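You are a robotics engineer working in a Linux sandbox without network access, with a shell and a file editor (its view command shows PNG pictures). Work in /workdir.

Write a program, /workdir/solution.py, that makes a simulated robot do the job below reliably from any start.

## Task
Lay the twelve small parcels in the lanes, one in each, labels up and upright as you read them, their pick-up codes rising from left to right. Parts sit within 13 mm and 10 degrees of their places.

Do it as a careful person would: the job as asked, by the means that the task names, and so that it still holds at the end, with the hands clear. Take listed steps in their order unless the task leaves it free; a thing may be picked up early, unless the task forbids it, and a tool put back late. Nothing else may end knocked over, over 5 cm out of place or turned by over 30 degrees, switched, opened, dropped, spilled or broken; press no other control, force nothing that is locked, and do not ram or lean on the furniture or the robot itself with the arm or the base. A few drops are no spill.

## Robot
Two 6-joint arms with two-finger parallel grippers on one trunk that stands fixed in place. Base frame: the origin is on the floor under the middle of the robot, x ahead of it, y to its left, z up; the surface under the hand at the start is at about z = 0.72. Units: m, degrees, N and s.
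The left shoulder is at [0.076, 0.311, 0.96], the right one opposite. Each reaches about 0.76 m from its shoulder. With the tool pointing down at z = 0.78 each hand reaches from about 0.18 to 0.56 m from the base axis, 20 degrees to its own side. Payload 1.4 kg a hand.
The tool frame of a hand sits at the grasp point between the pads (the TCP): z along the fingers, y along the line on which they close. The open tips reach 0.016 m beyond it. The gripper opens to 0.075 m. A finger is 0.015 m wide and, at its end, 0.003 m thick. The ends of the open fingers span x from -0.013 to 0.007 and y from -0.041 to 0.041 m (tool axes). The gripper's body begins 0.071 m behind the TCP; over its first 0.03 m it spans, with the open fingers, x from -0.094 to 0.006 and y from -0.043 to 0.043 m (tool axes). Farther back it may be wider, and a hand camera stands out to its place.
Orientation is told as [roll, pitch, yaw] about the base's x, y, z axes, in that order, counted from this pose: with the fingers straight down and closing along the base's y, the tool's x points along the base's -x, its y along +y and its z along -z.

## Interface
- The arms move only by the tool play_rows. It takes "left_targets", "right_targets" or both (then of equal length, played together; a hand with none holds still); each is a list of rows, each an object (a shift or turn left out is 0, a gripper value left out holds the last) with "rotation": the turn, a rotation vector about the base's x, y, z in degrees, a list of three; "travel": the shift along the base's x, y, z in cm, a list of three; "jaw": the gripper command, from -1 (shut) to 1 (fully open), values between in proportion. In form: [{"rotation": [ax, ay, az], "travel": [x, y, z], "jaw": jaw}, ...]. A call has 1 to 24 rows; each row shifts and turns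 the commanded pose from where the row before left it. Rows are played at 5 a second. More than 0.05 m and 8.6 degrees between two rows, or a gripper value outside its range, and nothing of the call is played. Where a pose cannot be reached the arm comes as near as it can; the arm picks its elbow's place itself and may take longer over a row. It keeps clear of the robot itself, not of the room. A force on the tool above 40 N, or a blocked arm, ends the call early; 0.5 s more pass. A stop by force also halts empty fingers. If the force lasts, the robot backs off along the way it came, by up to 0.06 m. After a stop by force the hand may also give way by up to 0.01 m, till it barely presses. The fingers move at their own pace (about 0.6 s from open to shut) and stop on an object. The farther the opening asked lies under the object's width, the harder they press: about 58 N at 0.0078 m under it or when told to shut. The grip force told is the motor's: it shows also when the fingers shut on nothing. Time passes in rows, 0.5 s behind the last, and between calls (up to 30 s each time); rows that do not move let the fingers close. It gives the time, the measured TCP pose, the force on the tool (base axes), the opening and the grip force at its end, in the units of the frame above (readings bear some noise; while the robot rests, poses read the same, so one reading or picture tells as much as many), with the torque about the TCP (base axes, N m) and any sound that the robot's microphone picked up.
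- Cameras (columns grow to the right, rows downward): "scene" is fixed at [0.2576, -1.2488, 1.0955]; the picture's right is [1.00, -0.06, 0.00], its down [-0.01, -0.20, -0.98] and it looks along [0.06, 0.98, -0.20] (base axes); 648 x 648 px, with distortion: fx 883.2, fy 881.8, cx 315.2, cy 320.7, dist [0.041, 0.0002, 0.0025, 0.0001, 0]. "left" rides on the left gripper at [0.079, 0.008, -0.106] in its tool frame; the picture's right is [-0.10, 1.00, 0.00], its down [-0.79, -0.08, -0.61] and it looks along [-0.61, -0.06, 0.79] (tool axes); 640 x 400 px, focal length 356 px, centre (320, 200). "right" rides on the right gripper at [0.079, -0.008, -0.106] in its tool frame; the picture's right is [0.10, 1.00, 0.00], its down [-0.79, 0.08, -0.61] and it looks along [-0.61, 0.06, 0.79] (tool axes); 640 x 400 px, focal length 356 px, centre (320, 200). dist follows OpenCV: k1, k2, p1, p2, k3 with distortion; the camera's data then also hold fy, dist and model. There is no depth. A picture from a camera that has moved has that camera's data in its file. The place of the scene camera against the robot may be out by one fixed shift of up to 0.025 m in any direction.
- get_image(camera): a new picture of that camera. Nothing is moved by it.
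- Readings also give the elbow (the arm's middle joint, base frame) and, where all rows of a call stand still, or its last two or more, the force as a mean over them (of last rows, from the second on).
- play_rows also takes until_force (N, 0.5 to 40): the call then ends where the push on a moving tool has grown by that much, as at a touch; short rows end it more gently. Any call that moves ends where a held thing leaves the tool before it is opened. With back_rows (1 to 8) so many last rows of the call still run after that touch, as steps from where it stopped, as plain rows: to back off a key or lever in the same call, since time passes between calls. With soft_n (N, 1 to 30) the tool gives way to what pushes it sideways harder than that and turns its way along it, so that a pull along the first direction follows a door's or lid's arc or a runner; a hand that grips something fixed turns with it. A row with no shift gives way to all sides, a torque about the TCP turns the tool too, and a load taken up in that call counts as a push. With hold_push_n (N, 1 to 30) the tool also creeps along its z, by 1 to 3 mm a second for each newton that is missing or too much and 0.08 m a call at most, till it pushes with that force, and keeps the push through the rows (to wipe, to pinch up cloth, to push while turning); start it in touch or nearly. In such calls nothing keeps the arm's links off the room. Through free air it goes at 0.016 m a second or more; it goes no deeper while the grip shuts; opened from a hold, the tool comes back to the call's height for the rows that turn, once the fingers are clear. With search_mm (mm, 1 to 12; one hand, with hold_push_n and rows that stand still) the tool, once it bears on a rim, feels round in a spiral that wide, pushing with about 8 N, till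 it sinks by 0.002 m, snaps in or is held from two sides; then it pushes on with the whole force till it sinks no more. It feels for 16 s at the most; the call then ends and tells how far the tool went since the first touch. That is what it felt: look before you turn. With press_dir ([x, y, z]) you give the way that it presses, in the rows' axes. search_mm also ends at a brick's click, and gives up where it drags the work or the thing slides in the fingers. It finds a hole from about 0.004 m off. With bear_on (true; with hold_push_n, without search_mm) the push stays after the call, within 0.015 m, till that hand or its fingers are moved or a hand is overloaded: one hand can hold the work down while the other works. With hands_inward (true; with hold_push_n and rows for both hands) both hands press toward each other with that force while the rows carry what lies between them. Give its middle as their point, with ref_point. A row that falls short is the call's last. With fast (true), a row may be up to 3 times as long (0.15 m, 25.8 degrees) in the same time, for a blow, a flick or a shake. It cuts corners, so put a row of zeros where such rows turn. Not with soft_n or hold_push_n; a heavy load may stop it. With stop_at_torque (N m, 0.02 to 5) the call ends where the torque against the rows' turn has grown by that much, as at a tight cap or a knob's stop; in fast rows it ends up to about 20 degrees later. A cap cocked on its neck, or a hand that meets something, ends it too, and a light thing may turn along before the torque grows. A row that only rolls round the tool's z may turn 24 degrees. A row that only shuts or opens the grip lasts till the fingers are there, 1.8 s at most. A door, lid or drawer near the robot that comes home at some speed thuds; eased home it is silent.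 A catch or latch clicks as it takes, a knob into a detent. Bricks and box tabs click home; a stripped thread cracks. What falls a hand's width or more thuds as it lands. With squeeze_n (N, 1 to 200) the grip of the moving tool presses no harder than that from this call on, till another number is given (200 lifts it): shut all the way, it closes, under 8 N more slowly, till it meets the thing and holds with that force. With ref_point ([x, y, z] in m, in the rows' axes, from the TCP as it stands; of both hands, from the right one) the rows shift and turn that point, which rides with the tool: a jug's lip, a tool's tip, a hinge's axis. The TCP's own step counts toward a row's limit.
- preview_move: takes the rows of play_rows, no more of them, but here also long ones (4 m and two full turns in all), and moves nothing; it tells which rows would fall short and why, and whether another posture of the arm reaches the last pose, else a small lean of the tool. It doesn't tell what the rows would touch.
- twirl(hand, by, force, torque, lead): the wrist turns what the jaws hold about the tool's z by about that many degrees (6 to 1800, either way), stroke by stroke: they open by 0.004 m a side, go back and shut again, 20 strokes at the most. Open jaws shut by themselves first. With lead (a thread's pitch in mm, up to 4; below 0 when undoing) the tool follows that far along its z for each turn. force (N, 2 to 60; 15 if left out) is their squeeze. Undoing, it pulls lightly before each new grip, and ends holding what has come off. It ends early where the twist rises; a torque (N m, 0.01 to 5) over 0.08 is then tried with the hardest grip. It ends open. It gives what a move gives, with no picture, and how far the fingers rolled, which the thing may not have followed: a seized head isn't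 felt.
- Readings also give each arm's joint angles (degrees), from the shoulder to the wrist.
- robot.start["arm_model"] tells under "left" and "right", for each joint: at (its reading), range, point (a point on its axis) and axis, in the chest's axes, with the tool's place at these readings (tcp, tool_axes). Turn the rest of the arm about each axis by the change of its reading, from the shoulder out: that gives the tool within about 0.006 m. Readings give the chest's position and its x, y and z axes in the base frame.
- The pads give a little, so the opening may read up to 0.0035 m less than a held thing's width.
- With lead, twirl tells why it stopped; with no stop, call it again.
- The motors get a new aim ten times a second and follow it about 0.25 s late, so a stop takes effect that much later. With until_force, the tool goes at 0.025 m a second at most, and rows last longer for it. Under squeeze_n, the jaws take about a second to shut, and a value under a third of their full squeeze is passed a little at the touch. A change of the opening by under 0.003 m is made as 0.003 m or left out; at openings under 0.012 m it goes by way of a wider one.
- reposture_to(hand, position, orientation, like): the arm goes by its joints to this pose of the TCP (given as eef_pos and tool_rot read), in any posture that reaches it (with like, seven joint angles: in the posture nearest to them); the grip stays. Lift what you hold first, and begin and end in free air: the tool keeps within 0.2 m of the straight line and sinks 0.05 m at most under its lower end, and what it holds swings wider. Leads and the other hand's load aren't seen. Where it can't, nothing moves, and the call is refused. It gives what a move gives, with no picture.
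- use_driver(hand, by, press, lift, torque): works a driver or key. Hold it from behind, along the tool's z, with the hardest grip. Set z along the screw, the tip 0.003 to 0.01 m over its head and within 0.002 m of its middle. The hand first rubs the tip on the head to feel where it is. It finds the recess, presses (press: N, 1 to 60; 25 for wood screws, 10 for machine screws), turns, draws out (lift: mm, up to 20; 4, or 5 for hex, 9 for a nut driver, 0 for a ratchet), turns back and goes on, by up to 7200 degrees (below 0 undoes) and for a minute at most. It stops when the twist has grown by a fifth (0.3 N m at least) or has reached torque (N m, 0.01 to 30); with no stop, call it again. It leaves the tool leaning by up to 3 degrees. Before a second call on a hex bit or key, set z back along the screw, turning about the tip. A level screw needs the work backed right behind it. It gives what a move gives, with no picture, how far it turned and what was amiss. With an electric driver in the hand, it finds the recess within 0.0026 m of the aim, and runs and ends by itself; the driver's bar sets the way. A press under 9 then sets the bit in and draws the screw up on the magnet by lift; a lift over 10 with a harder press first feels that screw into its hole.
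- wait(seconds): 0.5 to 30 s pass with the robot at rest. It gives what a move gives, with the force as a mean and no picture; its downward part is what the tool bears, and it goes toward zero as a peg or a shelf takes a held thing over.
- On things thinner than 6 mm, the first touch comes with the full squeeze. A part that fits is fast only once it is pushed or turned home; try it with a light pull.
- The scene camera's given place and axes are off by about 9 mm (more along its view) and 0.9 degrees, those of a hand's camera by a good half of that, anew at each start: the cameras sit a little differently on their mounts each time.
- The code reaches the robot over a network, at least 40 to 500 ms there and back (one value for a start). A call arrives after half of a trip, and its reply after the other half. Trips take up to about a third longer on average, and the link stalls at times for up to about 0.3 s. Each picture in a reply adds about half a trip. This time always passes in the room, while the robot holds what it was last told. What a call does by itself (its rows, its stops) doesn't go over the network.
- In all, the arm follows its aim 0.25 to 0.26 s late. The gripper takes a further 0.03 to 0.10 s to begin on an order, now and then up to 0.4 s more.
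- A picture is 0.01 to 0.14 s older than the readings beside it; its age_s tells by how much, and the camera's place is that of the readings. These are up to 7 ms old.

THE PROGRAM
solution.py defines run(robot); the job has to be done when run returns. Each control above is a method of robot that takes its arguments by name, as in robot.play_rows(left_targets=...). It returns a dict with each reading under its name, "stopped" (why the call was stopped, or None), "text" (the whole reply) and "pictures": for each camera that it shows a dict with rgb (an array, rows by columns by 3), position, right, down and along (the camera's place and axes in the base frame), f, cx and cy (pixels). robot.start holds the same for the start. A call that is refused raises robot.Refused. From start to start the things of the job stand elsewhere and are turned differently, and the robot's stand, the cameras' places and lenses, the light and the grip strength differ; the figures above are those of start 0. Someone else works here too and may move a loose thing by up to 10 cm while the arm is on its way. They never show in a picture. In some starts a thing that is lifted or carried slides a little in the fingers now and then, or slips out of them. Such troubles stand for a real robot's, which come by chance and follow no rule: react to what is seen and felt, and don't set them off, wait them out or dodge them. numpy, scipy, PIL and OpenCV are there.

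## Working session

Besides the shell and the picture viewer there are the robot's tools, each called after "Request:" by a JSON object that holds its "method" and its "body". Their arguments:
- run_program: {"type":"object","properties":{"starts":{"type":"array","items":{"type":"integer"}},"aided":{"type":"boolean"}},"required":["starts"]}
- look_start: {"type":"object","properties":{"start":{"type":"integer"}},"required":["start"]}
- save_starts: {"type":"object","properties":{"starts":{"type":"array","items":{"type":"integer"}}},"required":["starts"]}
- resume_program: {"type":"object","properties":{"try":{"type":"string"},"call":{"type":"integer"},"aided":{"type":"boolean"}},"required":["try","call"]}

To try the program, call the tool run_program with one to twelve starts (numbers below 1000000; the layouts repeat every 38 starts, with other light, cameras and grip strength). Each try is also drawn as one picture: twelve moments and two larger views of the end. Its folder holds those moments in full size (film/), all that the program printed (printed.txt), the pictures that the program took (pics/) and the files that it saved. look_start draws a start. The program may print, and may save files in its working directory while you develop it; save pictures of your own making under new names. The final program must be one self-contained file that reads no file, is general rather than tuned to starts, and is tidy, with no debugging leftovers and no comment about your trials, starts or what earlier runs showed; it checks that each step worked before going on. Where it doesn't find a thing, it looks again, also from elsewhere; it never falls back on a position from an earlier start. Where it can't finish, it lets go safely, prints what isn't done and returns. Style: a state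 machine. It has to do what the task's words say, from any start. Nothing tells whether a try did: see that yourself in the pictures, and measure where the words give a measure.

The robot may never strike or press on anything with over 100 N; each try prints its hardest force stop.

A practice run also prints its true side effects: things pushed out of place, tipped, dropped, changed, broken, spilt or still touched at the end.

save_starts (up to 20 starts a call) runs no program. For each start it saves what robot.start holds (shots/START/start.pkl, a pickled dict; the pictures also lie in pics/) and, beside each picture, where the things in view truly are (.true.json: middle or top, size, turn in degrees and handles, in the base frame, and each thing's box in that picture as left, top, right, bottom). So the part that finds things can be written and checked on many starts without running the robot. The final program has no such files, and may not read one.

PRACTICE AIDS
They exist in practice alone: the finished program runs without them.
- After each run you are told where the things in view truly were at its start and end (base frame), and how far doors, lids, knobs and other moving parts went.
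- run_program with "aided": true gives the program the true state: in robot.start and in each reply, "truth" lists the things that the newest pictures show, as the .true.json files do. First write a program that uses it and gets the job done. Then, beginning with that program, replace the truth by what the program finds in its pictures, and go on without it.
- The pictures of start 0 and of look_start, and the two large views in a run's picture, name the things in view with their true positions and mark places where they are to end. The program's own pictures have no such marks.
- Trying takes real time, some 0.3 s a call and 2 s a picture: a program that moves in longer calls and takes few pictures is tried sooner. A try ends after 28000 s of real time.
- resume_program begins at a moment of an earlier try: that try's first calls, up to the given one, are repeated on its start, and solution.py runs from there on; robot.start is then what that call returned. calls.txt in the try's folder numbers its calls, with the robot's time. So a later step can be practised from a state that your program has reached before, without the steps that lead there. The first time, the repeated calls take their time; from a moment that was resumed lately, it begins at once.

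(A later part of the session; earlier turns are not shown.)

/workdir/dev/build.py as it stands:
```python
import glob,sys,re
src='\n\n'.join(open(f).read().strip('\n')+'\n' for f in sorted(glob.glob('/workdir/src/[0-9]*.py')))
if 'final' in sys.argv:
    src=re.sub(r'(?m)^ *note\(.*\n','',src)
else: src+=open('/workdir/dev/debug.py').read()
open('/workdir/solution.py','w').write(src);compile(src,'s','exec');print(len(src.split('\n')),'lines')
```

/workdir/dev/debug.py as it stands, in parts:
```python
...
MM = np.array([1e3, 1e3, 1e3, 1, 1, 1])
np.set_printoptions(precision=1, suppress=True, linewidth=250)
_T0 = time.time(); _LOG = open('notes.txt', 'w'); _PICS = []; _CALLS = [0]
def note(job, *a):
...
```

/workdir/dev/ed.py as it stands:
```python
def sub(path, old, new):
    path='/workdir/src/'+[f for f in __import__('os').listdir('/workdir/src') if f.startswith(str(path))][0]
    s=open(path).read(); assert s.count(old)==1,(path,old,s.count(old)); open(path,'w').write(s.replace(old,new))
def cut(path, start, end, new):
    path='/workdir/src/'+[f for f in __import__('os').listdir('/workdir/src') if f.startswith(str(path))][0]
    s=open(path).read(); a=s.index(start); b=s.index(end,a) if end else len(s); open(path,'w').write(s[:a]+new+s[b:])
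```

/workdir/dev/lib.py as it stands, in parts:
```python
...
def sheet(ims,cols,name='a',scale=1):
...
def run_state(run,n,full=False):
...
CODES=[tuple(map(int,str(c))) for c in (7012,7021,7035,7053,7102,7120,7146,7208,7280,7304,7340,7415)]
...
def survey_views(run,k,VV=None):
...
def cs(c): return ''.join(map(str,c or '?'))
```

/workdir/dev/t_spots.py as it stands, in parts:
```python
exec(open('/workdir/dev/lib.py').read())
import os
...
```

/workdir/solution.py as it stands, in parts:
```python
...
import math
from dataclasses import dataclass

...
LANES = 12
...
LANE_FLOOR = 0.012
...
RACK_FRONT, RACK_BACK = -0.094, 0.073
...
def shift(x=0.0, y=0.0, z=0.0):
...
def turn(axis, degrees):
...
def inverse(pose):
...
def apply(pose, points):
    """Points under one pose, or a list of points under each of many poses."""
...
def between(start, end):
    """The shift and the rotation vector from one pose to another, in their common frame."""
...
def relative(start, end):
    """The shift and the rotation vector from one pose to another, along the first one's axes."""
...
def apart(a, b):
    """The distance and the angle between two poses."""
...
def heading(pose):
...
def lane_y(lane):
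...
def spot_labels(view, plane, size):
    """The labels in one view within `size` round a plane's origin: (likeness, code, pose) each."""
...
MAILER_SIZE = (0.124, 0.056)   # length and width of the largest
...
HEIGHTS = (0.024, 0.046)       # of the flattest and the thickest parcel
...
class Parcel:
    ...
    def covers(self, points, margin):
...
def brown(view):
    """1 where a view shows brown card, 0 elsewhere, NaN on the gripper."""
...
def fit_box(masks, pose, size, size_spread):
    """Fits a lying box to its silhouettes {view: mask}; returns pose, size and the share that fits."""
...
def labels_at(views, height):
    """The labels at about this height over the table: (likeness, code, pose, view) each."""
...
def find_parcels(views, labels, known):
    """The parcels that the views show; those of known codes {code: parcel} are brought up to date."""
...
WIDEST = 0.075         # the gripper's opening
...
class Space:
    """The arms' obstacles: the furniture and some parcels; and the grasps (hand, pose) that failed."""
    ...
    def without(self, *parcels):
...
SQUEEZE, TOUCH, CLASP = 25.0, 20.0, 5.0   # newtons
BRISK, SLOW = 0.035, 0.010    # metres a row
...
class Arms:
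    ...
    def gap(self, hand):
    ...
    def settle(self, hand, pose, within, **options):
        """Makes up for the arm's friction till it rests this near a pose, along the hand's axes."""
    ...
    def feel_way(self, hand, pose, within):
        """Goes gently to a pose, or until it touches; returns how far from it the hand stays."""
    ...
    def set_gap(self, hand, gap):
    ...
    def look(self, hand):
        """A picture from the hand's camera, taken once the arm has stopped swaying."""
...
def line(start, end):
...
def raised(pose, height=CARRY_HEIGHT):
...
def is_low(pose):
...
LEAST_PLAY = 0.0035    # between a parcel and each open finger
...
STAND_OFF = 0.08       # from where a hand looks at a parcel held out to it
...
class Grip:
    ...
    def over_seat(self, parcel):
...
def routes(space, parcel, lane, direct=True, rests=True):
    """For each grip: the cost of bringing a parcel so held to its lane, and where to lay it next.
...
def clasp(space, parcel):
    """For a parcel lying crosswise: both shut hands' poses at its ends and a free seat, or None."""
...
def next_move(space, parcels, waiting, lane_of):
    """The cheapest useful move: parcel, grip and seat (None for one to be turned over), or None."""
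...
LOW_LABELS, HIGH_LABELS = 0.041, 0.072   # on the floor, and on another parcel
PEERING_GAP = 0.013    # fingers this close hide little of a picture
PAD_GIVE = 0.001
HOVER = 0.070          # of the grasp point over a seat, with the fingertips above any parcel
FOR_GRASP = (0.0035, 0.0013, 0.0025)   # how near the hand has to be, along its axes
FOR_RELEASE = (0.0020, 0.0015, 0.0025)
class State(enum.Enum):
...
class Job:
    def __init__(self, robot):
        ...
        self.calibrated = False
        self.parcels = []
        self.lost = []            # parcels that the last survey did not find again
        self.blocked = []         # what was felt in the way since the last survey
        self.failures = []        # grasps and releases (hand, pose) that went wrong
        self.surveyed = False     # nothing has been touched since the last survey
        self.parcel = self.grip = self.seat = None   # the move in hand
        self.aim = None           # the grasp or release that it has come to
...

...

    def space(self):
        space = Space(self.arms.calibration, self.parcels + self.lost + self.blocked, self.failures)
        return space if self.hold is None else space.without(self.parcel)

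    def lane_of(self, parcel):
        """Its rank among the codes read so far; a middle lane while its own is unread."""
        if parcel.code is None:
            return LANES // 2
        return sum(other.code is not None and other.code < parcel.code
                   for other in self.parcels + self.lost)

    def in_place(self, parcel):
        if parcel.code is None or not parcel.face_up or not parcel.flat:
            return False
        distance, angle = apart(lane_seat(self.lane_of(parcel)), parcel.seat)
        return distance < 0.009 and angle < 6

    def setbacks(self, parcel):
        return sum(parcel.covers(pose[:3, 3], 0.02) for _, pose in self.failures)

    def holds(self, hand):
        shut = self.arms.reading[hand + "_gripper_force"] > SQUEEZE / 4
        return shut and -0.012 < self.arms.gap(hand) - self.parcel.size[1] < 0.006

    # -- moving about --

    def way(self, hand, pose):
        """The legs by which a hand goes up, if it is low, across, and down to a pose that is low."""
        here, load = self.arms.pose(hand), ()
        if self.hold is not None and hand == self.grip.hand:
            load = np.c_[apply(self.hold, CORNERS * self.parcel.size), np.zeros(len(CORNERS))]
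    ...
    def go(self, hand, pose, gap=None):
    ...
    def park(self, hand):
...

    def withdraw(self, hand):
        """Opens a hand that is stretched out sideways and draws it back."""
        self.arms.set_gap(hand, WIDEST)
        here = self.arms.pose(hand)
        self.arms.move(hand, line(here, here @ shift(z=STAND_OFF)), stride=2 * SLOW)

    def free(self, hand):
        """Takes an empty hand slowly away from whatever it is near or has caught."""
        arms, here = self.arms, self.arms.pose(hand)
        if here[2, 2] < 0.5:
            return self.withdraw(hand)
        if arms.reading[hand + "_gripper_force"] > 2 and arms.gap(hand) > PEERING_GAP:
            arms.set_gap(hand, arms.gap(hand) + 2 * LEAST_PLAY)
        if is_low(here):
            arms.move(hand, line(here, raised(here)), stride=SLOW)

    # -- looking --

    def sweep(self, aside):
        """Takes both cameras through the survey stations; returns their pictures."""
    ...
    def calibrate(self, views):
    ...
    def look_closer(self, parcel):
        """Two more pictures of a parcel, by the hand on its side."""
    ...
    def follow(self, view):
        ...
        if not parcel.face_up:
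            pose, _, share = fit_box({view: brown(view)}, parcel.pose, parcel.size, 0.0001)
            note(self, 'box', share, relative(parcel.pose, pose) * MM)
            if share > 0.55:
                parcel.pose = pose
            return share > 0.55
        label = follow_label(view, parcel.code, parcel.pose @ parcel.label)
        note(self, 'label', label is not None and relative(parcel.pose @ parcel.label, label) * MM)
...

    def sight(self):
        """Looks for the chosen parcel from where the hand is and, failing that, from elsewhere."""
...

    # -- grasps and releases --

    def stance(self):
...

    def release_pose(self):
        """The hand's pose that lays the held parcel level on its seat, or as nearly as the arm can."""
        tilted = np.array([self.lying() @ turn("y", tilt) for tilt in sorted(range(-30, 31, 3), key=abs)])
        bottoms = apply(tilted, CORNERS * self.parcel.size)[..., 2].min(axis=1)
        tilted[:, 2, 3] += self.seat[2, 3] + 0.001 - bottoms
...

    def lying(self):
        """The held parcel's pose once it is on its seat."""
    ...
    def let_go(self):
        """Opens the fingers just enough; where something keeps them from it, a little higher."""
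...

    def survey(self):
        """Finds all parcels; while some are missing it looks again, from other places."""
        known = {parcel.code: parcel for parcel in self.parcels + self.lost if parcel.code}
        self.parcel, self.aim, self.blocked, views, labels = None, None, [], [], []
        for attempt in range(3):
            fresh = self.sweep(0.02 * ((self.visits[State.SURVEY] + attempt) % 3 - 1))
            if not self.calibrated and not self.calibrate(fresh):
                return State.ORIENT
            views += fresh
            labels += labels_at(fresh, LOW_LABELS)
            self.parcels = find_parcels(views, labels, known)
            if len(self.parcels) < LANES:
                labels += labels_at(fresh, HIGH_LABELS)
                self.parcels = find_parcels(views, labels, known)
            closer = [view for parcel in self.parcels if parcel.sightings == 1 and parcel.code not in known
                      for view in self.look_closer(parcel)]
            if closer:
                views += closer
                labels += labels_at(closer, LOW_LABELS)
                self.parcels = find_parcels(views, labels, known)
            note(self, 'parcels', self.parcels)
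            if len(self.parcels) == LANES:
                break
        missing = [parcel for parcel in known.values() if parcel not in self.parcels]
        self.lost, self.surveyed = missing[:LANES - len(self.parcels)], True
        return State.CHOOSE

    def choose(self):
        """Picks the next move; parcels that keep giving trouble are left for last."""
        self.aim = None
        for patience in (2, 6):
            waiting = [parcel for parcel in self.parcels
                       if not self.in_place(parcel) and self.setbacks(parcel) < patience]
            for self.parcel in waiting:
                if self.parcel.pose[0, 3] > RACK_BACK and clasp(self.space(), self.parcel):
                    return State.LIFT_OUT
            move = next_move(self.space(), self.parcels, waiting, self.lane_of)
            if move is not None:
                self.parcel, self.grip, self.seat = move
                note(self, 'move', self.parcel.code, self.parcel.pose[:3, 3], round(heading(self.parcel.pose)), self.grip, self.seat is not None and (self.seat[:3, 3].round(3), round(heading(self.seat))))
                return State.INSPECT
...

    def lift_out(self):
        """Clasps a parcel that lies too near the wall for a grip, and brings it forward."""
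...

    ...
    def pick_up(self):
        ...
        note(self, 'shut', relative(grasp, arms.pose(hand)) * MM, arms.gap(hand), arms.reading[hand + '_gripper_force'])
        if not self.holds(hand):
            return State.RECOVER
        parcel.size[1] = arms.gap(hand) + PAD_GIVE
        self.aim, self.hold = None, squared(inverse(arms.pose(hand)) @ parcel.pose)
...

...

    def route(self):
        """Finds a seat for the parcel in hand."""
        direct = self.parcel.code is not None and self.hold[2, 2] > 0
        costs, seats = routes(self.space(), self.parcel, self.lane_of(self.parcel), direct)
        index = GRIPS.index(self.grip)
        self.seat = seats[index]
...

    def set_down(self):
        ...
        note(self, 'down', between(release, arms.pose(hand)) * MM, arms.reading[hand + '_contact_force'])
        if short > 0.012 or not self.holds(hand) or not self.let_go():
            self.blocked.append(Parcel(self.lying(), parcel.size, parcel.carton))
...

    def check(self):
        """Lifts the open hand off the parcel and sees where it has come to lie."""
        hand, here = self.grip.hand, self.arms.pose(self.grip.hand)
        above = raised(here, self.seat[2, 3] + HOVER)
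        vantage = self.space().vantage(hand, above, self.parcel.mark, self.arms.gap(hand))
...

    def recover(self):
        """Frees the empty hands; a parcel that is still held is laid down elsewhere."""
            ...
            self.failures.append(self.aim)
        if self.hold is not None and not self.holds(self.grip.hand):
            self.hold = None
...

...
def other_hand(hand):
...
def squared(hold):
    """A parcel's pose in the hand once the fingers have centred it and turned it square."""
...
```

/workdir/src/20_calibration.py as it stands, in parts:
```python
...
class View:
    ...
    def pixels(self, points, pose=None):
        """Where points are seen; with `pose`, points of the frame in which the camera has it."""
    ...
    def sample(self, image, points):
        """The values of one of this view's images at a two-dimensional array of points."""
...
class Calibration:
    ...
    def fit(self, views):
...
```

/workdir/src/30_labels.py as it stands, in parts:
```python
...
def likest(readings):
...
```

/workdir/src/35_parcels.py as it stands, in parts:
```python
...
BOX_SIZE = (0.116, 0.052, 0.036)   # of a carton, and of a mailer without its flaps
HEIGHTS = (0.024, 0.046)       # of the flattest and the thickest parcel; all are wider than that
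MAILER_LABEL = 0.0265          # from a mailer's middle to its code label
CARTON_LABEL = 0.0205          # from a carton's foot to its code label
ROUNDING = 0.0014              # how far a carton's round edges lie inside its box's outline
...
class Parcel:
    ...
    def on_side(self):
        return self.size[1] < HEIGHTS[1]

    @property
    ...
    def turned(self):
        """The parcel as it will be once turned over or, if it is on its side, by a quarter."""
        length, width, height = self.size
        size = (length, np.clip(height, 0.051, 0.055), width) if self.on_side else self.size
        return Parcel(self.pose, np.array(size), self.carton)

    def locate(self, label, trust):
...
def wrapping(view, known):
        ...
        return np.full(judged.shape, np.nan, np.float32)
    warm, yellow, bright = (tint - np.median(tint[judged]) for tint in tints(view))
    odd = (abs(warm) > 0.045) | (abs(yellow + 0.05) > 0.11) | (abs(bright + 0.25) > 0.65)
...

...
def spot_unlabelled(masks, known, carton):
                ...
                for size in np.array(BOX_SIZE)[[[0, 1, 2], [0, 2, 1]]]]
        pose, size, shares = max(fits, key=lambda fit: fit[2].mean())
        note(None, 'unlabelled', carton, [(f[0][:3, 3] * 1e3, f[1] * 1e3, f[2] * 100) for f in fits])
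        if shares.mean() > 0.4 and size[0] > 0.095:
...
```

```bash
cd /workdir && cat > tmp/edit4.py <<'EOF'
exec(open('/workdir/dev/ed.py').read())
sub(35,'''        length, width, height = self.size
        size = (length, np.clip(height, 0.051, 0.055), width) if self.on_side else self.size
        return Parcel(self.pose, np.array(size), self.carton)
''','''        size = (self.size[0], MAILER_SIZE[1], self.size[1]) if self.on_side else self.size
        return Parcel(self.pose, np.array(size), self.carton)

    def gauge(self, width):
        """Takes the width that the fingers found; with it, it may prove to lie on another face."""
        seat, was_on_side = self.seat, self.on_side
        self.size[1] = width
        if self.code is None and self.on_side != was_on_side:
            self.size[2] = BOX_SIZE[1 if self.on_side else 2]
            self.pose = seat @ shift(z=self.size[2] / 2) @ turn("x", 180)
''')
sub(35,'''        return self.size[1] < HEIGHTS[1]
''','''        return self.code is None and self.size[1] < HEIGHTS[1]
''')
sub(35,'''        if self.code is None and self.on_side != was_on_side:
''','''        if self.on_side != was_on_side:
''')
sub(60,'''        self.parcels = []
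        self.lost = []            # parcels that the last survey did not find again
''','''        self.parcels = []
        self.known = {}           # the parcel of each code that has been read, the latest seen last
''')
sub(60,'''        self.surveyed = False     # nothing has been touched since the last survey
''','''        self.overshoot = {}       # for a code, how far from its aim the parcel tends to come to lie
        self.surveyed = False     # nothing has been touched since the last survey
''')
cut(60,'    def space(self):','    # -- moving about --','''    def space(self):
        lost = [parcel for parcel in self.known.values() if parcel not in self.parcels]
        obstacles = self.parcels + lost[:LANES - len(self.parcels)] + self.blocked
        space = Space(self.arms.calibration, obstacles, self.failures)
        return space if self.hold is None else space.without(self.parcel)

    def remember(self, parcels):
        """Notes the parcels' codes; of more than twelve, those longest unseen were misread."""
        seen = {parcel.code: parcel for parcel in parcels if parcel.code is not None}
        unseen = [(code, parcel) for code, parcel in self.known.items() if code not in seen]
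        self.known = dict((unseen + list(seen.items()))[-LANES:])

    def lane_of(self, parcel):
        """Its rank among the codes read so far; a middle lane while its own is unread."""
        return LANES // 2 if parcel.code is None else sum(code < parcel.code for code in self.known)

    def in_place(self, parcel):
        if parcel.code is None or not parcel.face_up or not parcel.flat:
            return False
        distance, angle = apart(shift(0, lane_y(self.lane_of(parcel)), LANE_FLOOR), parcel.seat)
        return distance < 0.009 and angle < 6

    def setbacks(self, parcel):
        return sum(parcel.covers(pose[:3, 3], 0.02) for _, pose in self.failures)

    def holds(self, hand, parcel):
        shut = self.arms.reading[hand + "_gripper_force"] > SQUEEZE / 4
        return shut and -0.012 < self.arms.gap(hand) - parcel.size[1] < 0.004

''')
cut(60,'    def withdraw(self, hand):','    # -- looking --','''    def withdraw(self, hand):
        """Opens a hand that is close by the other one and draws it back."""
        self.arms.set_gap(hand, 1.4 * self.arms.gap(hand))
        here = self.arms.pose(hand)
        self.arms.move(hand, line(here, here @ shift(z=STAND_OFF)), stride=2 * SLOW)

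    def free(self, hand):
        """Takes an empty hand slowly away from whatever it is near or has caught."""
        arms, here = self.arms, self.arms.pose(hand)
        if apart(here, arms.pose(other_hand(hand)))[0] < 0.1:
            return self.withdraw(hand)
        if arms.reading[hand + "_gripper_force"] > 2 and arms.gap(hand) > PEERING_GAP:
            arms.set_gap(hand, arms.gap(hand) + 2 * LEAST_PLAY)
        if is_low(here):
            arms.move(hand, line(here, raised(here)), stride=SLOW)

''')
sub(60,'''            pose, _, share = fit_box({view: brown(view)}, parcel.pose, parcel.size, 0.0001)
            note(self, 'box', share, relative(parcel.pose, pose) * MM)
            if share > 0.55:
                parcel.pose = pose
            return share > 0.55
''','''            mask = brown(view) if parcel.carton else wrapping(view, self.space().without(parcel).parcels)
            pose, _, shares = fit_box({view: mask}, parcel.pose, parcel.size, 0.0001)
            note(self, 'box', shares * 100, relative(parcel.pose, pose) * MM)
            if shares.min() > BOX_FITS:
                parcel.pose = pose
            return shares.min() > BOX_FITS
''')
sub(60,'''PAD_GIVE = 0.001
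''','''PAD_GIVE = 0.001
BOX_FITS = 0.45        # the share of a box's sides, and of its ends, that has to be seen
''')
sub(60,'''    # -- grasps and releases --
''','''    def read_offered(self, taker):
        """The held parcel as the other hand sees it: the face toward that hand counts as its top."""
        giving, offered = self.arms.pose(self.grip.hand), self.parcel.turned()
        offered.pose = max((giving @ self.hold @ turn("x", angle) for angle in range(0, 360, 90)),
                           key=lambda pose: pose[:3, 2] @ self.arms.pose(taker)[:3, 2])
        top = offered.pose @ shift(z=offered.size[2] / 2)
        labels = spot_labels(self.arms.look(taker), top, (0.2, 0.12))
        note(self, 'read', [(round(l, 2), c, relative(top, p) * MM) for l, c, p in labels])
        if labels:
            _, code, label = likest(labels)
            like = self.known.get(code, offered)
            offered = Parcel(label @ inverse(like.label), like.size.copy(), like.carton, code, like.slant)
            self.hold[[0, 2], 3] = apply(inverse(giving), offered.pose[:3, 3])[[0, 2]]
        return offered

    # -- grasps and releases --
''')
sub(60,'''        tilted = np.array([self.lying() @ turn("y", tilt) for tilt in sorted(range(-30, 31, 3), key=abs)])
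''','''        lying = shift(*-self.overshoot.get(self.parcel.code, np.zeros(2))) @ self.lying()
        tilted = np.array([lying @ turn("y", tilt) for tilt in sorted(range(-30, 31, 3), key=abs)])
''')
cut(60,'    def survey(self):','    def lift_out(self):','''    def survey(self):
        """Finds all parcels; while some are missing it looks again, from other places."""
        self.parcel, self.aim, self.blocked, views, labels = None, None, [], [], []
        for attempt in range(3):
            fresh = self.sweep(0.02 * ((self.visits[State.SURVEY] + attempt) % 3 - 1))
            if not self.calibrated and not self.calibrate(fresh):
                return State.ORIENT
            views += fresh
            labels += labels_at(fresh, LOW_LABELS)
            self.parcels = find_parcels(views, labels, self.known)
            if len(self.parcels) < LANES or self.known.keys() - {parcel.code for parcel in self.parcels}:
                labels += labels_at(fresh, HIGH_LABELS)
                self.parcels = find_parcels(views, labels, self.known)
            doubtful = [parcel for parcel in self.parcels
                        if parcel.sightings < 2 and parcel.code not in self.known]
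            closer = [view for parcel in doubtful for view in self.look_closer(parcel)]
            if closer:
                views += closer
                labels += labels_at(closer, LOW_LABELS) + labels_at(closer, HIGH_LABELS)
                self.parcels = find_parcels(views, labels, self.known)
            note(self, 'parcels', self.parcels)
            if len(self.parcels) == LANES:
                break
        self.remember(self.parcels)
        self.surveyed = True
        return State.CHOOSE

    def choose(self):
        """Picks the next move: unread parcels first, those that keep giving trouble last."""
        self.aim = None
        for patience, unread_only in ((2, True), (2, False), (6, False)):
            waiting = [parcel for parcel in self.parcels if self.setbacks(parcel) < patience
                       and (parcel.code is None if unread_only else not self.in_place(parcel))]
            for self.parcel in waiting:
                if self.parcel.pose[0, 3] > RACK_BACK and clasp(self.space(), self.parcel):
                    return State.LIFT_OUT
            move = waiting and next_move(self.space(), self.parcels, waiting, self.lane_of)
            if move:
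                self.parcel, self.grip, self.seat = move
                note(self, 'move', self.parcel.code, self.parcel.pose[:3, 3], round(heading(self.parcel.pose)), self.grip, self.seat is not None and (self.seat[:3, 3].round(3), round(heading(self.seat))))
                return State.INSPECT
        return State.FINISH if self.surveyed else State.SURVEY

''')
cut(60,'''        if not self.holds(hand):
            return State.RECOVER
        parcel.size[1] = arms.gap(hand) + PAD_GIVE''','    def route(self):','''        if parcel.code is None and arms.gap(hand) > HEIGHTS[0]:
            parcel.gauge(arms.gap(hand) + PAD_GIVE)
        if not self.holds(hand, parcel):
            return State.RECOVER
        parcel.gauge(arms.gap(hand) + PAD_GIVE)
        self.aim, self.hold = None, squared(inverse(arms.pose(hand)) @ parcel.pose)
        arms.move(hand, line(grasp, raised(shift(z=0.03) @ grasp)), stride=2 * SLOW)
        if not self.holds(hand, parcel):
            return State.RECOVER
        return State.HAND_OVER if self.seat is None else State.SET_DOWN

    def hand_over(self):
        """Turns a parcel toward label up: the other hand takes it by another face."""
        arms, parcel, giver = self.arms, self.parcel, self.grip.hand
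        plan = turnover(self.space(), parcel, [self.grip])
        if plan is None:
            return State.ROUTE
        _, taking, poses = plan
        taker = taking.hand
        self.go(giver, poses[0])
        self.go(taker, poses[1] @ shift(z=STAND_OFF), WIDEST)
        if not self.holds(giver, parcel):
            return State.RECOVER
        offered = self.read_offered(taker)
        taking = replace(taking, facing=0 if offered.pose[:3, 0] @ poses[1][:3, 0] > 0 else 180)
        offset = min(taking.offset, self.hold[0, 3] * -1 - HANDS_APART[parcel.on_side])
        if offset < 0.016 - offered.size[0] / 2:
            self.park(taker)
            return State.ROUTE
        grasp = (offered.pose @ shift(z=-offered.size[2] / 2)
                 @ replace(taking, offset=offset).over_seat(offered))
        note(self, 'grasp', between(poses[1], grasp) * MM, offset)
        near = grasp @ shift(z=0.045)
        arms.move(taker, line(arms.pose(taker), near), stride=SLOW)
        arms.settle(taker, near, FOR_GRASP)
        if arms.feel_way(taker, grasp, FOR_GRASP) > 0.008:
            return State.RECOVER
        arms.set_gap(taker, 0.0)
        note(self, 'taken', between(grasp, arms.pose(taker)) * MM, arms.gap(taker), arms.gap(giver))
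        if not self.holds(taker, offered):
            return State.RECOVER
        offered.size[1] = arms.gap(taker) + PAD_GIVE
        self.parcels[self.parcels.index(parcel)] = self.parcel = offered
        self.grip, self.hold = taking, squared(inverse(arms.pose(taker)) @ offered.pose)
        self.remember([offered])
        self.withdraw(giver)
        self.park(giver)
        return State.ROUTE

''')
sub(60,'''        offset = min(taking.offset, self.hold[0, 3] * -1 - HANDS_APART[parcel.on_side])
        if offset < 0.016 - offered.size[0] / 2:
            self.park(taker)
            return State.ROUTE
        grasp = (offered.pose @ shift(z=-offered.size[2] / 2)
                 @ replace(taking, offset=offset).over_seat(offered))
''','''        back = offered.pose @ shift(z=-offered.size[2] / 2)
        given_at = relative(back @ turn("z", taking.facing), arms.pose(giver))[0]
        offset = min(taking.offset, given_at - (0.058 if parcel.on_side else 0.047))
        if offset < 0.016 - offered.size[0] / 2:
            self.park(taker)
            return State.ROUTE
        grasp = back @ replace(taking, offset=offset).over_seat(offered)
''')
sub(10,'from dataclasses import dataclass','from dataclasses import dataclass, replace')
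sub(60,'''        if not self.holds(hand):
            return State.RECOVER
        if parcel.code is not None and self.hold[2, 2] > 0:''','''        if not self.holds(hand, parcel):
            return State.RECOVER
        if parcel.code is not None:''')
sub(60,'not self.holds(hand) or not self.let_go()','not self.holds(hand, parcel) or not self.let_go()')
sub(60,'''        direct = self.parcel.code is not None and self.hold[2, 2] > 0
        costs, seats = routes(self.space(), self.parcel, self.lane_of(self.parcel), direct)
''','''        costs, seats = routes(self.space(), self.parcel, self.lane_of(self.parcel), self.parcel.code is not None)
''')
sub(60,'not self.holds(self.grip.hand):','not self.holds(self.grip.hand, self.parcel):')
cut(60,'''        hand, here = self.grip.hand, self.arms.pose(self.grip.hand)
        above = raised(here, self.seat''','    def recover(self):','''        hand, parcel, here = self.grip.hand, self.parcel, self.arms.pose(self.grip.hand)
        meant_to_stay, above = self.in_place(parcel), raised(here, self.seat[2, 3] + HOVER)
        vantage = self.space().vantage(hand, above, parcel.mark, self.arms.gap(hand))
        self.arms.move(hand, line(here, above), line(above, vantage), stride=1.5 * SLOW)
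        if self.blocked or (parcel.face_up and parcel.code is None) or not self.sight():
            return State.SURVEY
        if meant_to_stay and not self.in_place(parcel):
            miss = np.clip((parcel.pose - self.seat)[:2, 3], -0.004, 0.004)
            self.overshoot[parcel.code] = np.clip(self.overshoot.get(parcel.code, 0) + miss, -0.006, 0.006)
            self.failures.append((hand, here))
            note(self, 'missed', miss * 1e3)
        return State.CHOOSE

''')
EOF
python tmp/edit4.py && sed -i 's/    arms = getattr(job, .arms., job)/    arms = getattr(job, "arms", job) if job is not None else _LAST[0]; _LAST[0] = arms/; s/_CALLS = \[0\]/_CALLS = [0]; _LAST = [None]/' dev/debug.py && python dev/build.py && python -m pyflakes solution.py 2>&1 | head
```

```text
1992 lines
python3.13: No module named pyflakes
```

```bash
cd /workdir && cat > dev/t_v4.py <<'EOF'
exec(open('/workdir/dev/lib.py').read())
def show(mv): 
    if mv is None: return None
    p,g,n=mv; return cs(p.code),p.pose[:2,3],g,None if n is None else (n[:3,3].round(3),round(heading(n)))
for run,call in (('013_start8',430),('013_start18',20),('013_start18',47),('013_start23',10**6)):
    C,P,S=run_state(run,call,True); t=time.time()
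    lane=lambda p: 6 if p.code is None else CODES.index(p.code) if p.code in CODES else 6
    waiting=[p for p in P if p.code is None or not p.flat or apart(p.seat,shift(0,lane_y(lane(p)),LANE_FLOOR))[0]>.009 or abs(heading(p.pose))>6]
    print(run,S['call'],S['state'],[cs(p.code) for p in waiting]);print('   ',show(next_move(Space(C,P),P,waiting,lane)),time.time()-t)
EOF
python dev/t_v4.py
```

```text
013_start8 429 PICK_UP ['7146']
    ('7146', array([-0.15,  0.14]), Grip(hand='left', facing=0, offset=0.0, pitch=-42), (array([-0.  , -0.04,  0.01]), 0)) 1.0908136367797852
013_start18 3 SURVEY []
    None 8.106231689453125e-05
013_start18 47 INSPECT ['7035', '7120', '7280', '7340', '7415', '7012', '7053', '7021', '7146', '7304', '?', '?']
    ('?', array([-0.18,  0.19]), Grip(hand='left', facing=0, offset=0.025, pitch=-10), None) 1.339794397354126
013_start23 472 CHOOSE ['7102', '7340', '7120', '7280', '7304', '7415', '?']
    ('?', array([0.05, 0.09]), Grip(hand='left', facing=0, offset=0.0, pitch=-34), (array([-0.17,  0.02,  0.  ]), 0)) 3.0253937244415283
```

```bash
cd /workdir && ls tmp/spots | head -80; cat dev/t_spots.py dev/t_find.py dev/t_sur.py
```

```text
012_start1_0.pkl
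012_start1_1.pkl
012_start2_0.pkl
012_start2_1.pkl
012_start2_2.pkl
012_start35_0.pkl
012_start3_0.pkl
012_start3_1.pkl
012_start3_2.pkl
012_start3_3.pkl
012_start3_4.pkl
012_start3_5.pkl
012_start3_6.pkl
013_start10_0.pkl
013_start10_1.pkl
013_start10_2.pkl
013_start11_0.pkl
013_start11_1.pkl
013_start11_2.pkl
013_start11_3.pkl
013_start12_0.pkl
013_start12_1.pkl
013_start12_2.pkl
013_start12_3.pkl
013_start13_0.pkl
013_start13_1.pkl
013_start13_2.pkl
013_start13_3.pkl
013_start13_4.pkl
013_start13_5.pkl
013_start13_6.pkl
013_start14_0.pkl
013_start14_1.pkl
013_start16_0.pkl
013_start16_1.pkl
013_start16_2.pkl
013_start17_0.pkl
013_start17_1.pkl
013_start17_2.pkl
013_start17_3.pkl
013_start17_4.pkl
013_start18_0.pkl
013_start23_0.pkl
013_start23_1.pkl
013_start23_2.pkl
013_start23_3.pkl
013_start35_0.pkl
013_start35_1.pkl
013_start35_2.pkl
013_start35_3.pkl
013_start5_0.pkl
013_start5_1.pkl
013_start5_2.pkl
013_start8_0.pkl
013_start8_1.pkl
013_start8_2.pkl
013_start8_3.pkl
013_start8_4.pkl
exec(open('/workdir/dev/lib.py').read())
import os
cv2.setNumThreads(1)
runs=[r for r in sorted(os.listdir('/workdir/runs')) if r[:3] in('012','013')][int(sys.argv[1])::2]
for run in runs:
    VV=run_views(run)
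    for k in range(len(surveys(run))):
        f=f'/workdir/tmp/spots/{run}_{k}.pkl'
        if os.path.exists(f): continue
        C,V,P=survey_views(run,k,VV)
        pickle.dump([(l,c,p,V.index(v)) for l,c,p,v in labels_at(V,LOW_LABELS)],open(f,'wb'))
import sys; sys.path.insert(0,'/workdir/dev')
from lib import *
for k in map(int,sys.argv[1:]):
    C,V=load_cal(f'007_start{k}');t=time.time();P=find_parcels(V)
    pickle.dump([(p.pose,p.size,p.carton,p.code) for p in P],open(f'runs/007_start{k}/parcels.pkl','wb'))
    P.sort(key=lambda p:(p.code or (9,),p.size[2]))
    print('start',k,len(P),'t %.0f'%(time.time()-t),' '.join('%s%s/%.0f(%s)'%(''.join(map(str,p.code or'?')),'c'*int(p.carton),p.size[2]*1e3,p.sightings or np.round(p.size[:2]*1e3).tolist()) for p in P))
    if k in RACKS:
        T=truth(k);o=[]
        for p in P:
            t=min(T,key=lambda t:np.hypot(t['x']-p.pose[0,3],t['y']-p.pose[1,3]))
            e=inverse(shift(t['x'],t['y'])@turn('z',t['yaw']))@p.pose
            o.append('(%.1f %.1f %.1f %.1f)'%(e[0,3]*1e3,e[1,3]*1e3,(p.pose[2,3]+p.size[2]/2-t['top'])*1e3,wrap(2*heading(e))/2))
        print('    ',' '.join(o))
import sys; sys.path.insert(0,'/workdir/dev')
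from lib import *
H={(7,0,1,2):34,(7,0,2,1):36,(7,0,3,5):29,(7,0,5,3):42,(7,1,0,2):30,(7,1,2,0):36,(7,1,4,6):30,(7,2,0,8):42,(7,2,8,0):38,(7,3,0,4):28,(7,3,4,0):34,(7,4,1,5):38}
for a in sys.argv[1:]:
    run,k=a.split(':');VV=run_views(run);SS=run_states(run)
    i=[i for i,s in enumerate(SS) if s['state']=='SURVEY'][int(k)];s,nx=SS[i],SS[i+1]
    C=Calibration(*nx['guess'][:2]);C.adopt(nx['values'])
    ns=[n for n in VV if s['call']<n<=nx['call']];ns=[n for n in ns if not(n+2 in VV and VV[n+2][0]==VV[n][0] and np.linalg.norm(np.subtract(VV[n+2][1]['position'],VV[n][1]['position']))<.005)]
    V=[get_view(VV,n,C) for n in ns];t=time.time();P=sorted(find_parcels(V),key=lambda p:p.code or (9,))
    print(a,len(V),len(P),'t%.0f'%(time.time()-t),' '.join('%.1f'%(p.size[2]*1e3-H[p.code]) for p in P if p.code in H))
    print('      ',' '.join('(%.1f %.1f)'%(p.pose[0,3]*1e3,(p.pose[1,3]-lane_y(sorted(H).index(p.code)))*1e3) for p in P if p.code in H and abs(p.pose[0,3])<.02))
```

```bash
cd /workdir && cat > dev/t_all.py <<'EOF'
exec(open('/workdir/dev/lib.py').read())
import os
cv2.setNumThreads(1)
LOG=[]
def note(j,*a):
    if a[0]=='unlabelled': LOG.append('      %s %s'%(a[1],' | '.join('%s %s %s'%tuple(np.round(x).astype(int) for x in f) for f in a[2])))
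names=sorted(f[:-4] for f in os.listdir('/workdir/tmp/spots'))
if len(sys.argv)>2: names=sys.argv[2:]
else: names=names[int(sys.argv[1])::2]
for name in names:
    run,k=name.rsplit('_',1);k=int(k);C,V,P0=survey_views(run,k);LOG.clear();t=time.time()
    L=[(l,c,p,V[i]) for l,c,p,i in pickle.load(open(f'/workdir/tmp/spots/{name}.pkl','rb'))]
    P=find_parcels(V,L,{})
    print(name,len(V),'old',len(P0),'new',len(P),'t%.0f'%(time.time()-t),'missing',[cs(c) for c in CODES if c not in [p.code for p in P]],'odd',[(cs(p.code),p.sightings) for p in P if p.code and (p.code not in CODES or p.sightings<2)],flush=True)
    print('\n'.join(LOG),flush=True) if LOG else None
EOF
(python dev/t_all.py 0 > tmp/all0.txt 2>&1 &) ; python dev/t_all.py 1 > tmp/all1.txt 2>&1; sleep 20; cat tmp/all0.txt tmp/all1.txt | cut -c1-170
```

```text
012_start1_0 28 old 12 new 12 t2 missing ['7102', '7208'] odd []
      True [-205  196   15] [114  52  30] [94 84] | [-206  198   18] [112  48  37] [83 77]
      True [-199 -100   22] [118  48  43] [97 93] | [-199 -100   22] [118  47  44] [97 94]
012_start2_0 28 old 12 new 12 t2 missing ['7102', '7208'] odd []
      True [-195  201   15] [114  50  30] [95 95] | [-195  201   16] [113  49  32] [94 94]
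      True [-184  -99   21] [117  48  43] [96 93] | [-184  -99   22] [117  47  44] [96 93]
012_start2_2 28 old 12 new 12 t1 missing [] odd []
012_start3_0 28 old 12 new 12 t2 missing ['7102', '7208'] odd []
      True [-198  198   15] [114  51  30] [94 93] | [-199  199   16] [113  49  33] [91 94]
      True [-200 -101   22] [117  47  44] [95 93] | [-200 -101   22] [117  47  45] [95 93]
012_start3_2 28 old 12 new 12 t1 missing [] odd []
012_start3_4 28 old 12 new 12 t1 missing [] odd []
012_start3_6 28 old 12 new 12 t1 missing [] odd []
013_start10_1 28 old 12 new 12 t1 missing [] odd []
013_start11_0 28 old 12 new 12 t2 missing ['7102', '7208'] odd []
      True [-178  199   15] [114  51  30] [93 90] | [-178  199   16] [113  49  32] [90 89]
      True [-212 -104   21] [118  48  43] [87 94] | [-213 -105   22] [118  46  45] [87 95]
013_start11_2 28 old 12 new 12 t1 missing [] odd []
013_start12_0 28 old 12 new 12 t2 missing ['7102', '7208'] odd []
      True [-216  186   15] [114  51  30] [91 89] | [-216  189   19] [113  46  37] [76 83]
      True [-215  -83   21] [118  48  43] [95 95] | [-215  -83   22] [118  48  44] [95 95]
013_start12_2 28 old 12 new 12 t1 missing [] odd []
013_start13_0 28 old 12 new 12 t2 missing ['7102', '7208'] odd []
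      True [-197  211   15] [113  51  31] [80 89] | [-197  211   16] [113  49  32] [79 88]
      True [-178 -109   21] [117  48  43] [97 92] | [-178 -109   22] [117  48  43] [97 92]
013_start13_2 28 old 12 new 12 t1 missing [] odd []
013_start13_4 84 old 11 new 11 t6 missing ['7053'] odd []
013_start13_6 84 old 11 new 11 t5 missing ['7053'] odd []
013_start14_1 28 old 12 new 12 t1 missing [] odd []
013_start16_1 28 old 12 new 12 t1 missing [] odd []
013_start17_0 28 old 12 new 12 t2 missing ['7102', '7208'] odd []
      True [-202  176   15] [114  51  31] [90 91] | [-202  179   20] [113  46  40] [78 86]
      True [-188 -108   21] [117  48  43] [97 90] | [-188 -109   22] [117  48  43] [98 89]
013_start17_2 28 old 12 new 12 t1 missing [] odd []
013_start17_4 28 old 12 new 12 t1 missing [] odd []
013_start23_0 28 old 12 new 12 t2 missing ['7102', '7208'] odd []
      True [-199  197   15] [114  51  29] [96 86] | [-199  199   16] [113  48  32] [91 88]
      True [-201 -116   21] [118  49  43] [88 91] | [-202 -117   23] [118  46  45] [87 93]
013_start23_2 28 old 12 new 12 t2 missing ['7208'] odd []
      True [53 95 42] [116  50  44] [69 62] | [52 95 45] [116  47  50] [67 64]
013_start35_0 28 old 12 new 12 t2 missing ['7102', '7208'] odd []
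      True [-189  208   15] [114  51  30] [96 86] | [-189  208   16] [113  50  31] [94 86]
      True [-184  -98   22] [116  47  45] [88 90] | [-184  -98   23] [117  46  46] [88 90]
013_start35_2 28 old 12 new 12 t1 missing [] odd []
013_start5_0 28 old 12 new 12 t2 missing ['7102', '7208'] odd []
      True [-189  195   15] [113  50  31] [96 93] | [-189  196   16] [113  49  32] [94 93]
      True [-196  -96   22] [118  48  43] [92 89] | [-196  -97   22] [117  47  45] [93 89]
013_start5_2 28 old 12 new 12 t1 missing [] odd []
013_start8_1 28 old 12 new 12 t1 missing [] odd []
013_start8_3 28 old 12 new 12 t1 missing [] odd []
012_start1_1 28 old 12 new 12 t1 missing [] odd []
012_start2_1 28 old 12 new 12 t1 missing [] odd []
012_start35_0 28 old 12 new 12 t2 missing ['7102', '7208'] odd []
      True [-189  208   15] [114  51  30] [95 86] | [-189  208   16] [113  50  32] [94 85]
      True [-184  -98   22] [117  47  45] [86 89] | [-184  -98   23] [117  46  46] [86 89]
012_start3_1 28 old 12 new 12 t2 missing ['7102', '7208'] odd []
      True [-197  199   15] [113  51  30] [94 94] | [-197  200   16] [113  49  33] [91 94]
      True [-200 -101   22] [117  47  44] [95 94] | [-200 -101   23] [117  46  45] [95 95]
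012_start3_3 28 old 12 new 12 t1 missing [] odd []
012_start3_5 28 old 12 new 12 t1 missing [] odd []
013_start10_0 28 old 12 new 12 t2 missing ['7102', '7208'] odd []
      True [-219  176   15] [115  52  30] [92 89] | [-219  179   21] [115  45  42] [75 78]
      True [-198 -100   21] [118  48  43] [98 80] | [-198 -100   22] [118  48  43] [98 80]
013_start10_2 28 old 12 new 12 t1 missing [] odd []
013_start11_1 28 old 12 new 12 t1 missing [] odd []
013_start11_3 28 old 12 new 12 t1 missing [] odd []
013_start12_1 28 old 12 new 12 t1 missing [] odd []
013_start12_3 28 old 12 new 12 t1 missing [] odd []
013_start13_1 28 old 12 new 12 t1 missing [] odd []
013_start13_3 84 old 11 new 11 t6 missing ['7053'] odd []
013_start13_5 84 old 11 new 11 t6 missing ['7053'] odd []
013_start14_0 28 old 12 new 12 t2 missing ['7102', '7208'] odd []
      True [-221  187   15] [115  52  30] [97 94] | [-221  188   17] [114  49  34] [89 94]
      True [-204 -115   21] [117  48  43] [96 92] | [-204 -115   22] [117  47  44] [97 93]
013_start16_0 28 old 12 new 12 t3 missing ['7102', '7208'] odd []
      True [-201  185   15] [114  51  31] [95 93] | [-201  186   16] [113  50  33] [92 93]
      True [-196 -114   21] [117  48  43] [95 90] | [-196 -114   22] [117  48  44] [95 90]
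013_start16_2 28 old 12 new 12 t1 missing [] odd []
013_start17_1 28 old 12 new 12 t1 missing [] odd []
013_start17_3 29 old 12 new 12 t1 missing [] odd []
013_start18_0 28 old 12 new 12 t2 missing ['7102', '7208'] odd []
      True [-177  186   15] [111  51  30] [92 89] | [-177  187   15] [111  50  31] [92 87]
      True [-191  -77   22] [116  47  44] [80 84] | [-191  -77   22] [116  46  44] [80 84]
013_start23_1 28 old 12 new 12 t2 missing ['7208'] odd []
      True [52 96 43] [116  49  46] [65 62] | [52 96 45] [116  47  51] [64 59]
013_start23_3 28 old 12 new 12 t2 missing ['7208'] odd []
      True [48 91 44] [116  49  47] [73 59] | [48 91 46] [116  47  51] [72 61]
013_start35_1 28 old 12 new 12 t2 missing ['7102', '7208'] odd []
      True [-189  208   15] [113  51  30] [95 88] | [-189  208   16] [113  50  31] [93 88]
      True [-184  -98   22] [117  47  45] [87 91] | [-184  -99   23] [117  46  46] [88 90]
013_start35_3 28 old 12 new 12 t1 missing [] odd []
013_start5_1 28 old 12 new 12 t1 missing [] odd []
013_start8_0 28 old 12 new 12 t2 missing ['7102', '7208'] odd []
      True [-218  200   15] [113  50  30] [88 91] | [-218  201   16] [112  48  32] [85 90]
      True [-200 -114   21] [117  48  42] [93 91] | [-200 -114   22] [116  47  43] [92 91]
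013_start8_2 28 old 12 new 12 t1 missing [] odd []
013_start8_4 28 old 12 new 12 t1 missing [] odd []
```

```bash
cd /workdir && cat > dev/t_wrap.py <<'EOF'
exec(open('/workdir/dev/lib.py').read())
name=sys.argv[1]
run,k=name.rsplit('_',1);k=int(k);C,V,P0=survey_views(run,k)
V=V[:28]
M={v:wrapping(v,P0) for v in V}
votes = np.array([view.sample(mask, VOTE_GRID) for view, mask in M.items()])
n=(~np.isnan(votes)).sum(axis=0)
plan = np.nansum(votes, axis=0) / np.maximum(n, 1)
sheet([plan*255,n*20],1,'b',3)
pt=np.array([float(a) for a in sys.argv[2:5]])
ims=[]
for v in V:
    px=v.pixels(pt)
    if 0<px[0]<640 and 0<px[1]<318:
        m=M[v];ims+= [v.rgb,np.dstack([np.where(np.isnan(m),100,m*255)]*3)]
sheet(ims[:12],4,'a',.6)
EOF
python dev/t_wrap.py 013_start13_4 -0.149 -0.242 0.02
```

```text
(no output)
```

View /workdir/tmp/a.png

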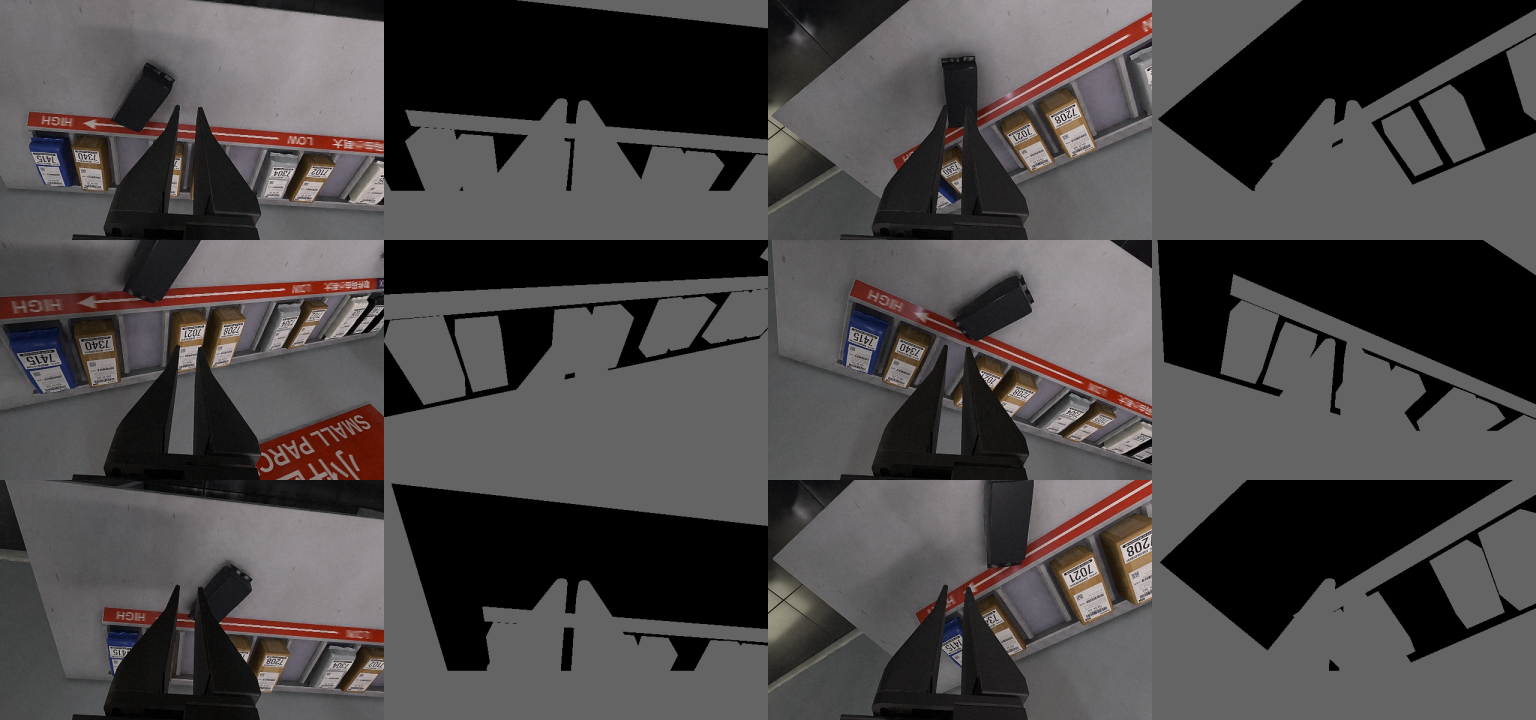

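View /workdir/tmp/b.png

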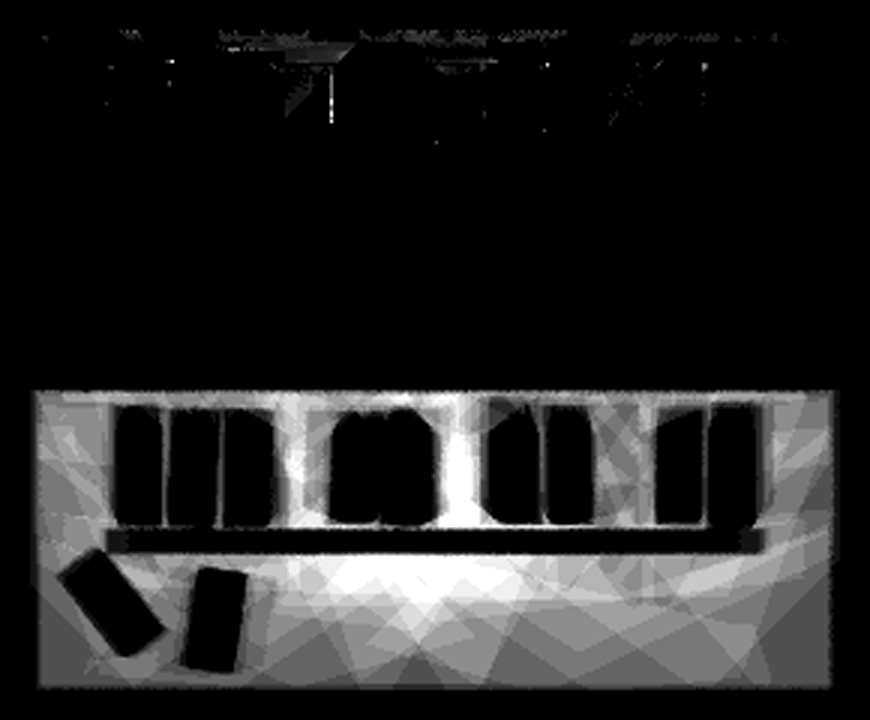

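```bash
cd /workdir && cat > tmp/e.py <<'EOF'
exec(open('/workdir/dev/ed.py').read())
sub(35,'tint - np.median(tint[judged])','tint - np.nanmedian(tint[judged])')
sub(35,'''HEIGHTS = (0.024, 0.046)       # of the flattest and the thickest parcel; all are wider than that
''','''HEIGHTS = (0.024, 0.046)       # of the flattest and the thickest parcel
NARROWEST = 0.0445             # what is narrower than this lies on its side
''')
sub(35,'self.size[1] < HEIGHTS[1]','self.size[1] < NARROWEST')
sub(35,'''        pose, size, shares = max(fits, key=lambda fit: fit[2].mean())
''','''        pose, size, shares = fits[int(fits[1][2].mean() > fits[0][2].mean() + 0.05)]
''')
EOF
python tmp/e.py; python dev/t_all.py 0 013_start13_3 013_start13_4 013_start13_6; python dev/t_wrap.py 013_start13_4 -0.149 -0.242 0.02; grep -n -i -A14 "truly" runs/013_start13/*.txt | head -5; ls runs/013_start13
```

```text
013_start13_3 84 old 11 new 12 t26 missing ['7053'] odd []
      False [-145 -231   20] [109  50  39] [83 72] | [-145 -231   21] [109  49  41] [84 69]
      False [-139  163   18] [117  52  36] [0 3] | [-139  165   26] [116  35  52] [0 4]
      False [-139  163   18] [117  52  36] [0 3] | [-139  165   26] [116  35  52] [0 4]
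      False [-139  -96   18] [116  53  36] [0 2] | [-135  -96   26] [118  37  52] [1 2]
      False [-139  -96   18] [116  53  36] [0 2] | [-135  -96   26] [118  37  52] [1 2]
      False [-131  -53   18] [116  52  36] [1 2] | [-134  -74   26] [116  36  52] [1 1]
      False [-131  -53   18] [116  52  36] [1 2] | [-134  -74   26] [116  36  52] [1 1]
      False [-139   55   18] [116  52  36] [1 1] | [-126   56   26] [116  35  52] [1 1]
      False [-139   55   18] [116  52  36] [1 1] | [-126   56   26] [116  35  52] [1 1]
      False [-136   93   19] [116  52  37] [0 1] | [-121   80   26] [117  35  52] [2 1]
      False [-136   93   19] [116  52  37] [0 1] | [-121   80   26] [117  35  52] [2 1]
013_start13_4 84 old 11 new 12 t29 missing ['7053'] odd []
      False [-145 -231   20] [108  50  40] [84 71] | [-146 -231   21] [108  49  41] [84 69]
      False [-141  167   19] [118  55  38] [1 4] | [-137  169   26] [116  36  52] [0 3]
      False [-141  167   19] [118  55  38] [1 4] | [-137  169   26] [116  36  52] [0 3]
      False [-159  181   18] [117  51  35] [2 3] | [-158  183   26] [115  38  52] [1 2]
      False [-159  181   18] [117  51  35] [2 3] | [-158  183   26] [115  38  52] [1 2]
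      False [-140  150   18] [115  52  36] [0 1] | [-126  135   27] [117  37  54] [1 2]
      False [-140  150   18] [115  52  36] [0 1] | [-126  135   27] [117  37  54] [1 2]
      False [-136   57   18] [116  52  36] [0 1] | [-136   55   26] [115  37  52] [0 2]
      False [-136   57   18] [116  52  36] [0 1] | [-136   55   26] [115  37  52] [0 2]
      False [-134  -73   18] [116  52  36] [1 1] | [-141  -73   26] [116  37  52] [1 1]
      False [-134  -73   18] [116  52  36] [1 1] | [-141  -73   26] [116  37  52] [1 1]
      False [-134   26   18] [117  52  36] [0 2] | [-136   27   26] [116  36  51] [0 2]
      False [-134   26   18] [117  52  36] [0 2] | [-136   27   26] [116  36  51] [0 2]
013_start13_6 84 old 11 new 12 t21 missing ['7053'] odd []
      False [-148 -242   21] [111  49  41] [84 70] | [-148 -242   21] [112  49  42] [84 69]
      False [-134  168   18] [116  52  37] [0 0] | [-130  170   26] [116  36  52] [0 0]
      False [-134  168   18] [116  52  37] [0 0] | [-130  170   26] [116  36  52] [0 0]
      False [-127 -104   18] [116  52  36] [0 1] | [-133  -99   26] [116  35  52] [0 1]
      False [-127 -104   18] [116  52  36] [0 1] | [-133  -99   26] [116  35  52] [0 1]
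      False [-144  183   18] [116  52  36] [0 1] | [-146  180   26] [116  36  52] [0 0]
      False [-144  183   18] [116  52  36] [0 1] | [-146  180   26] [116  36  52] [0 0]
      False [-134  -62   18] [116  52  37] [0 1] | [-132  -54   26] [116  35  52] [0 1]
      False [-134  -62   18] [116  52  37] [0 1] | [-132  -54   26] [116  35  52] [0 1]
calls.txt
film
film.png
notes.txt
pics
printed.txt
solution.py
states.pkl
views.pkl
```

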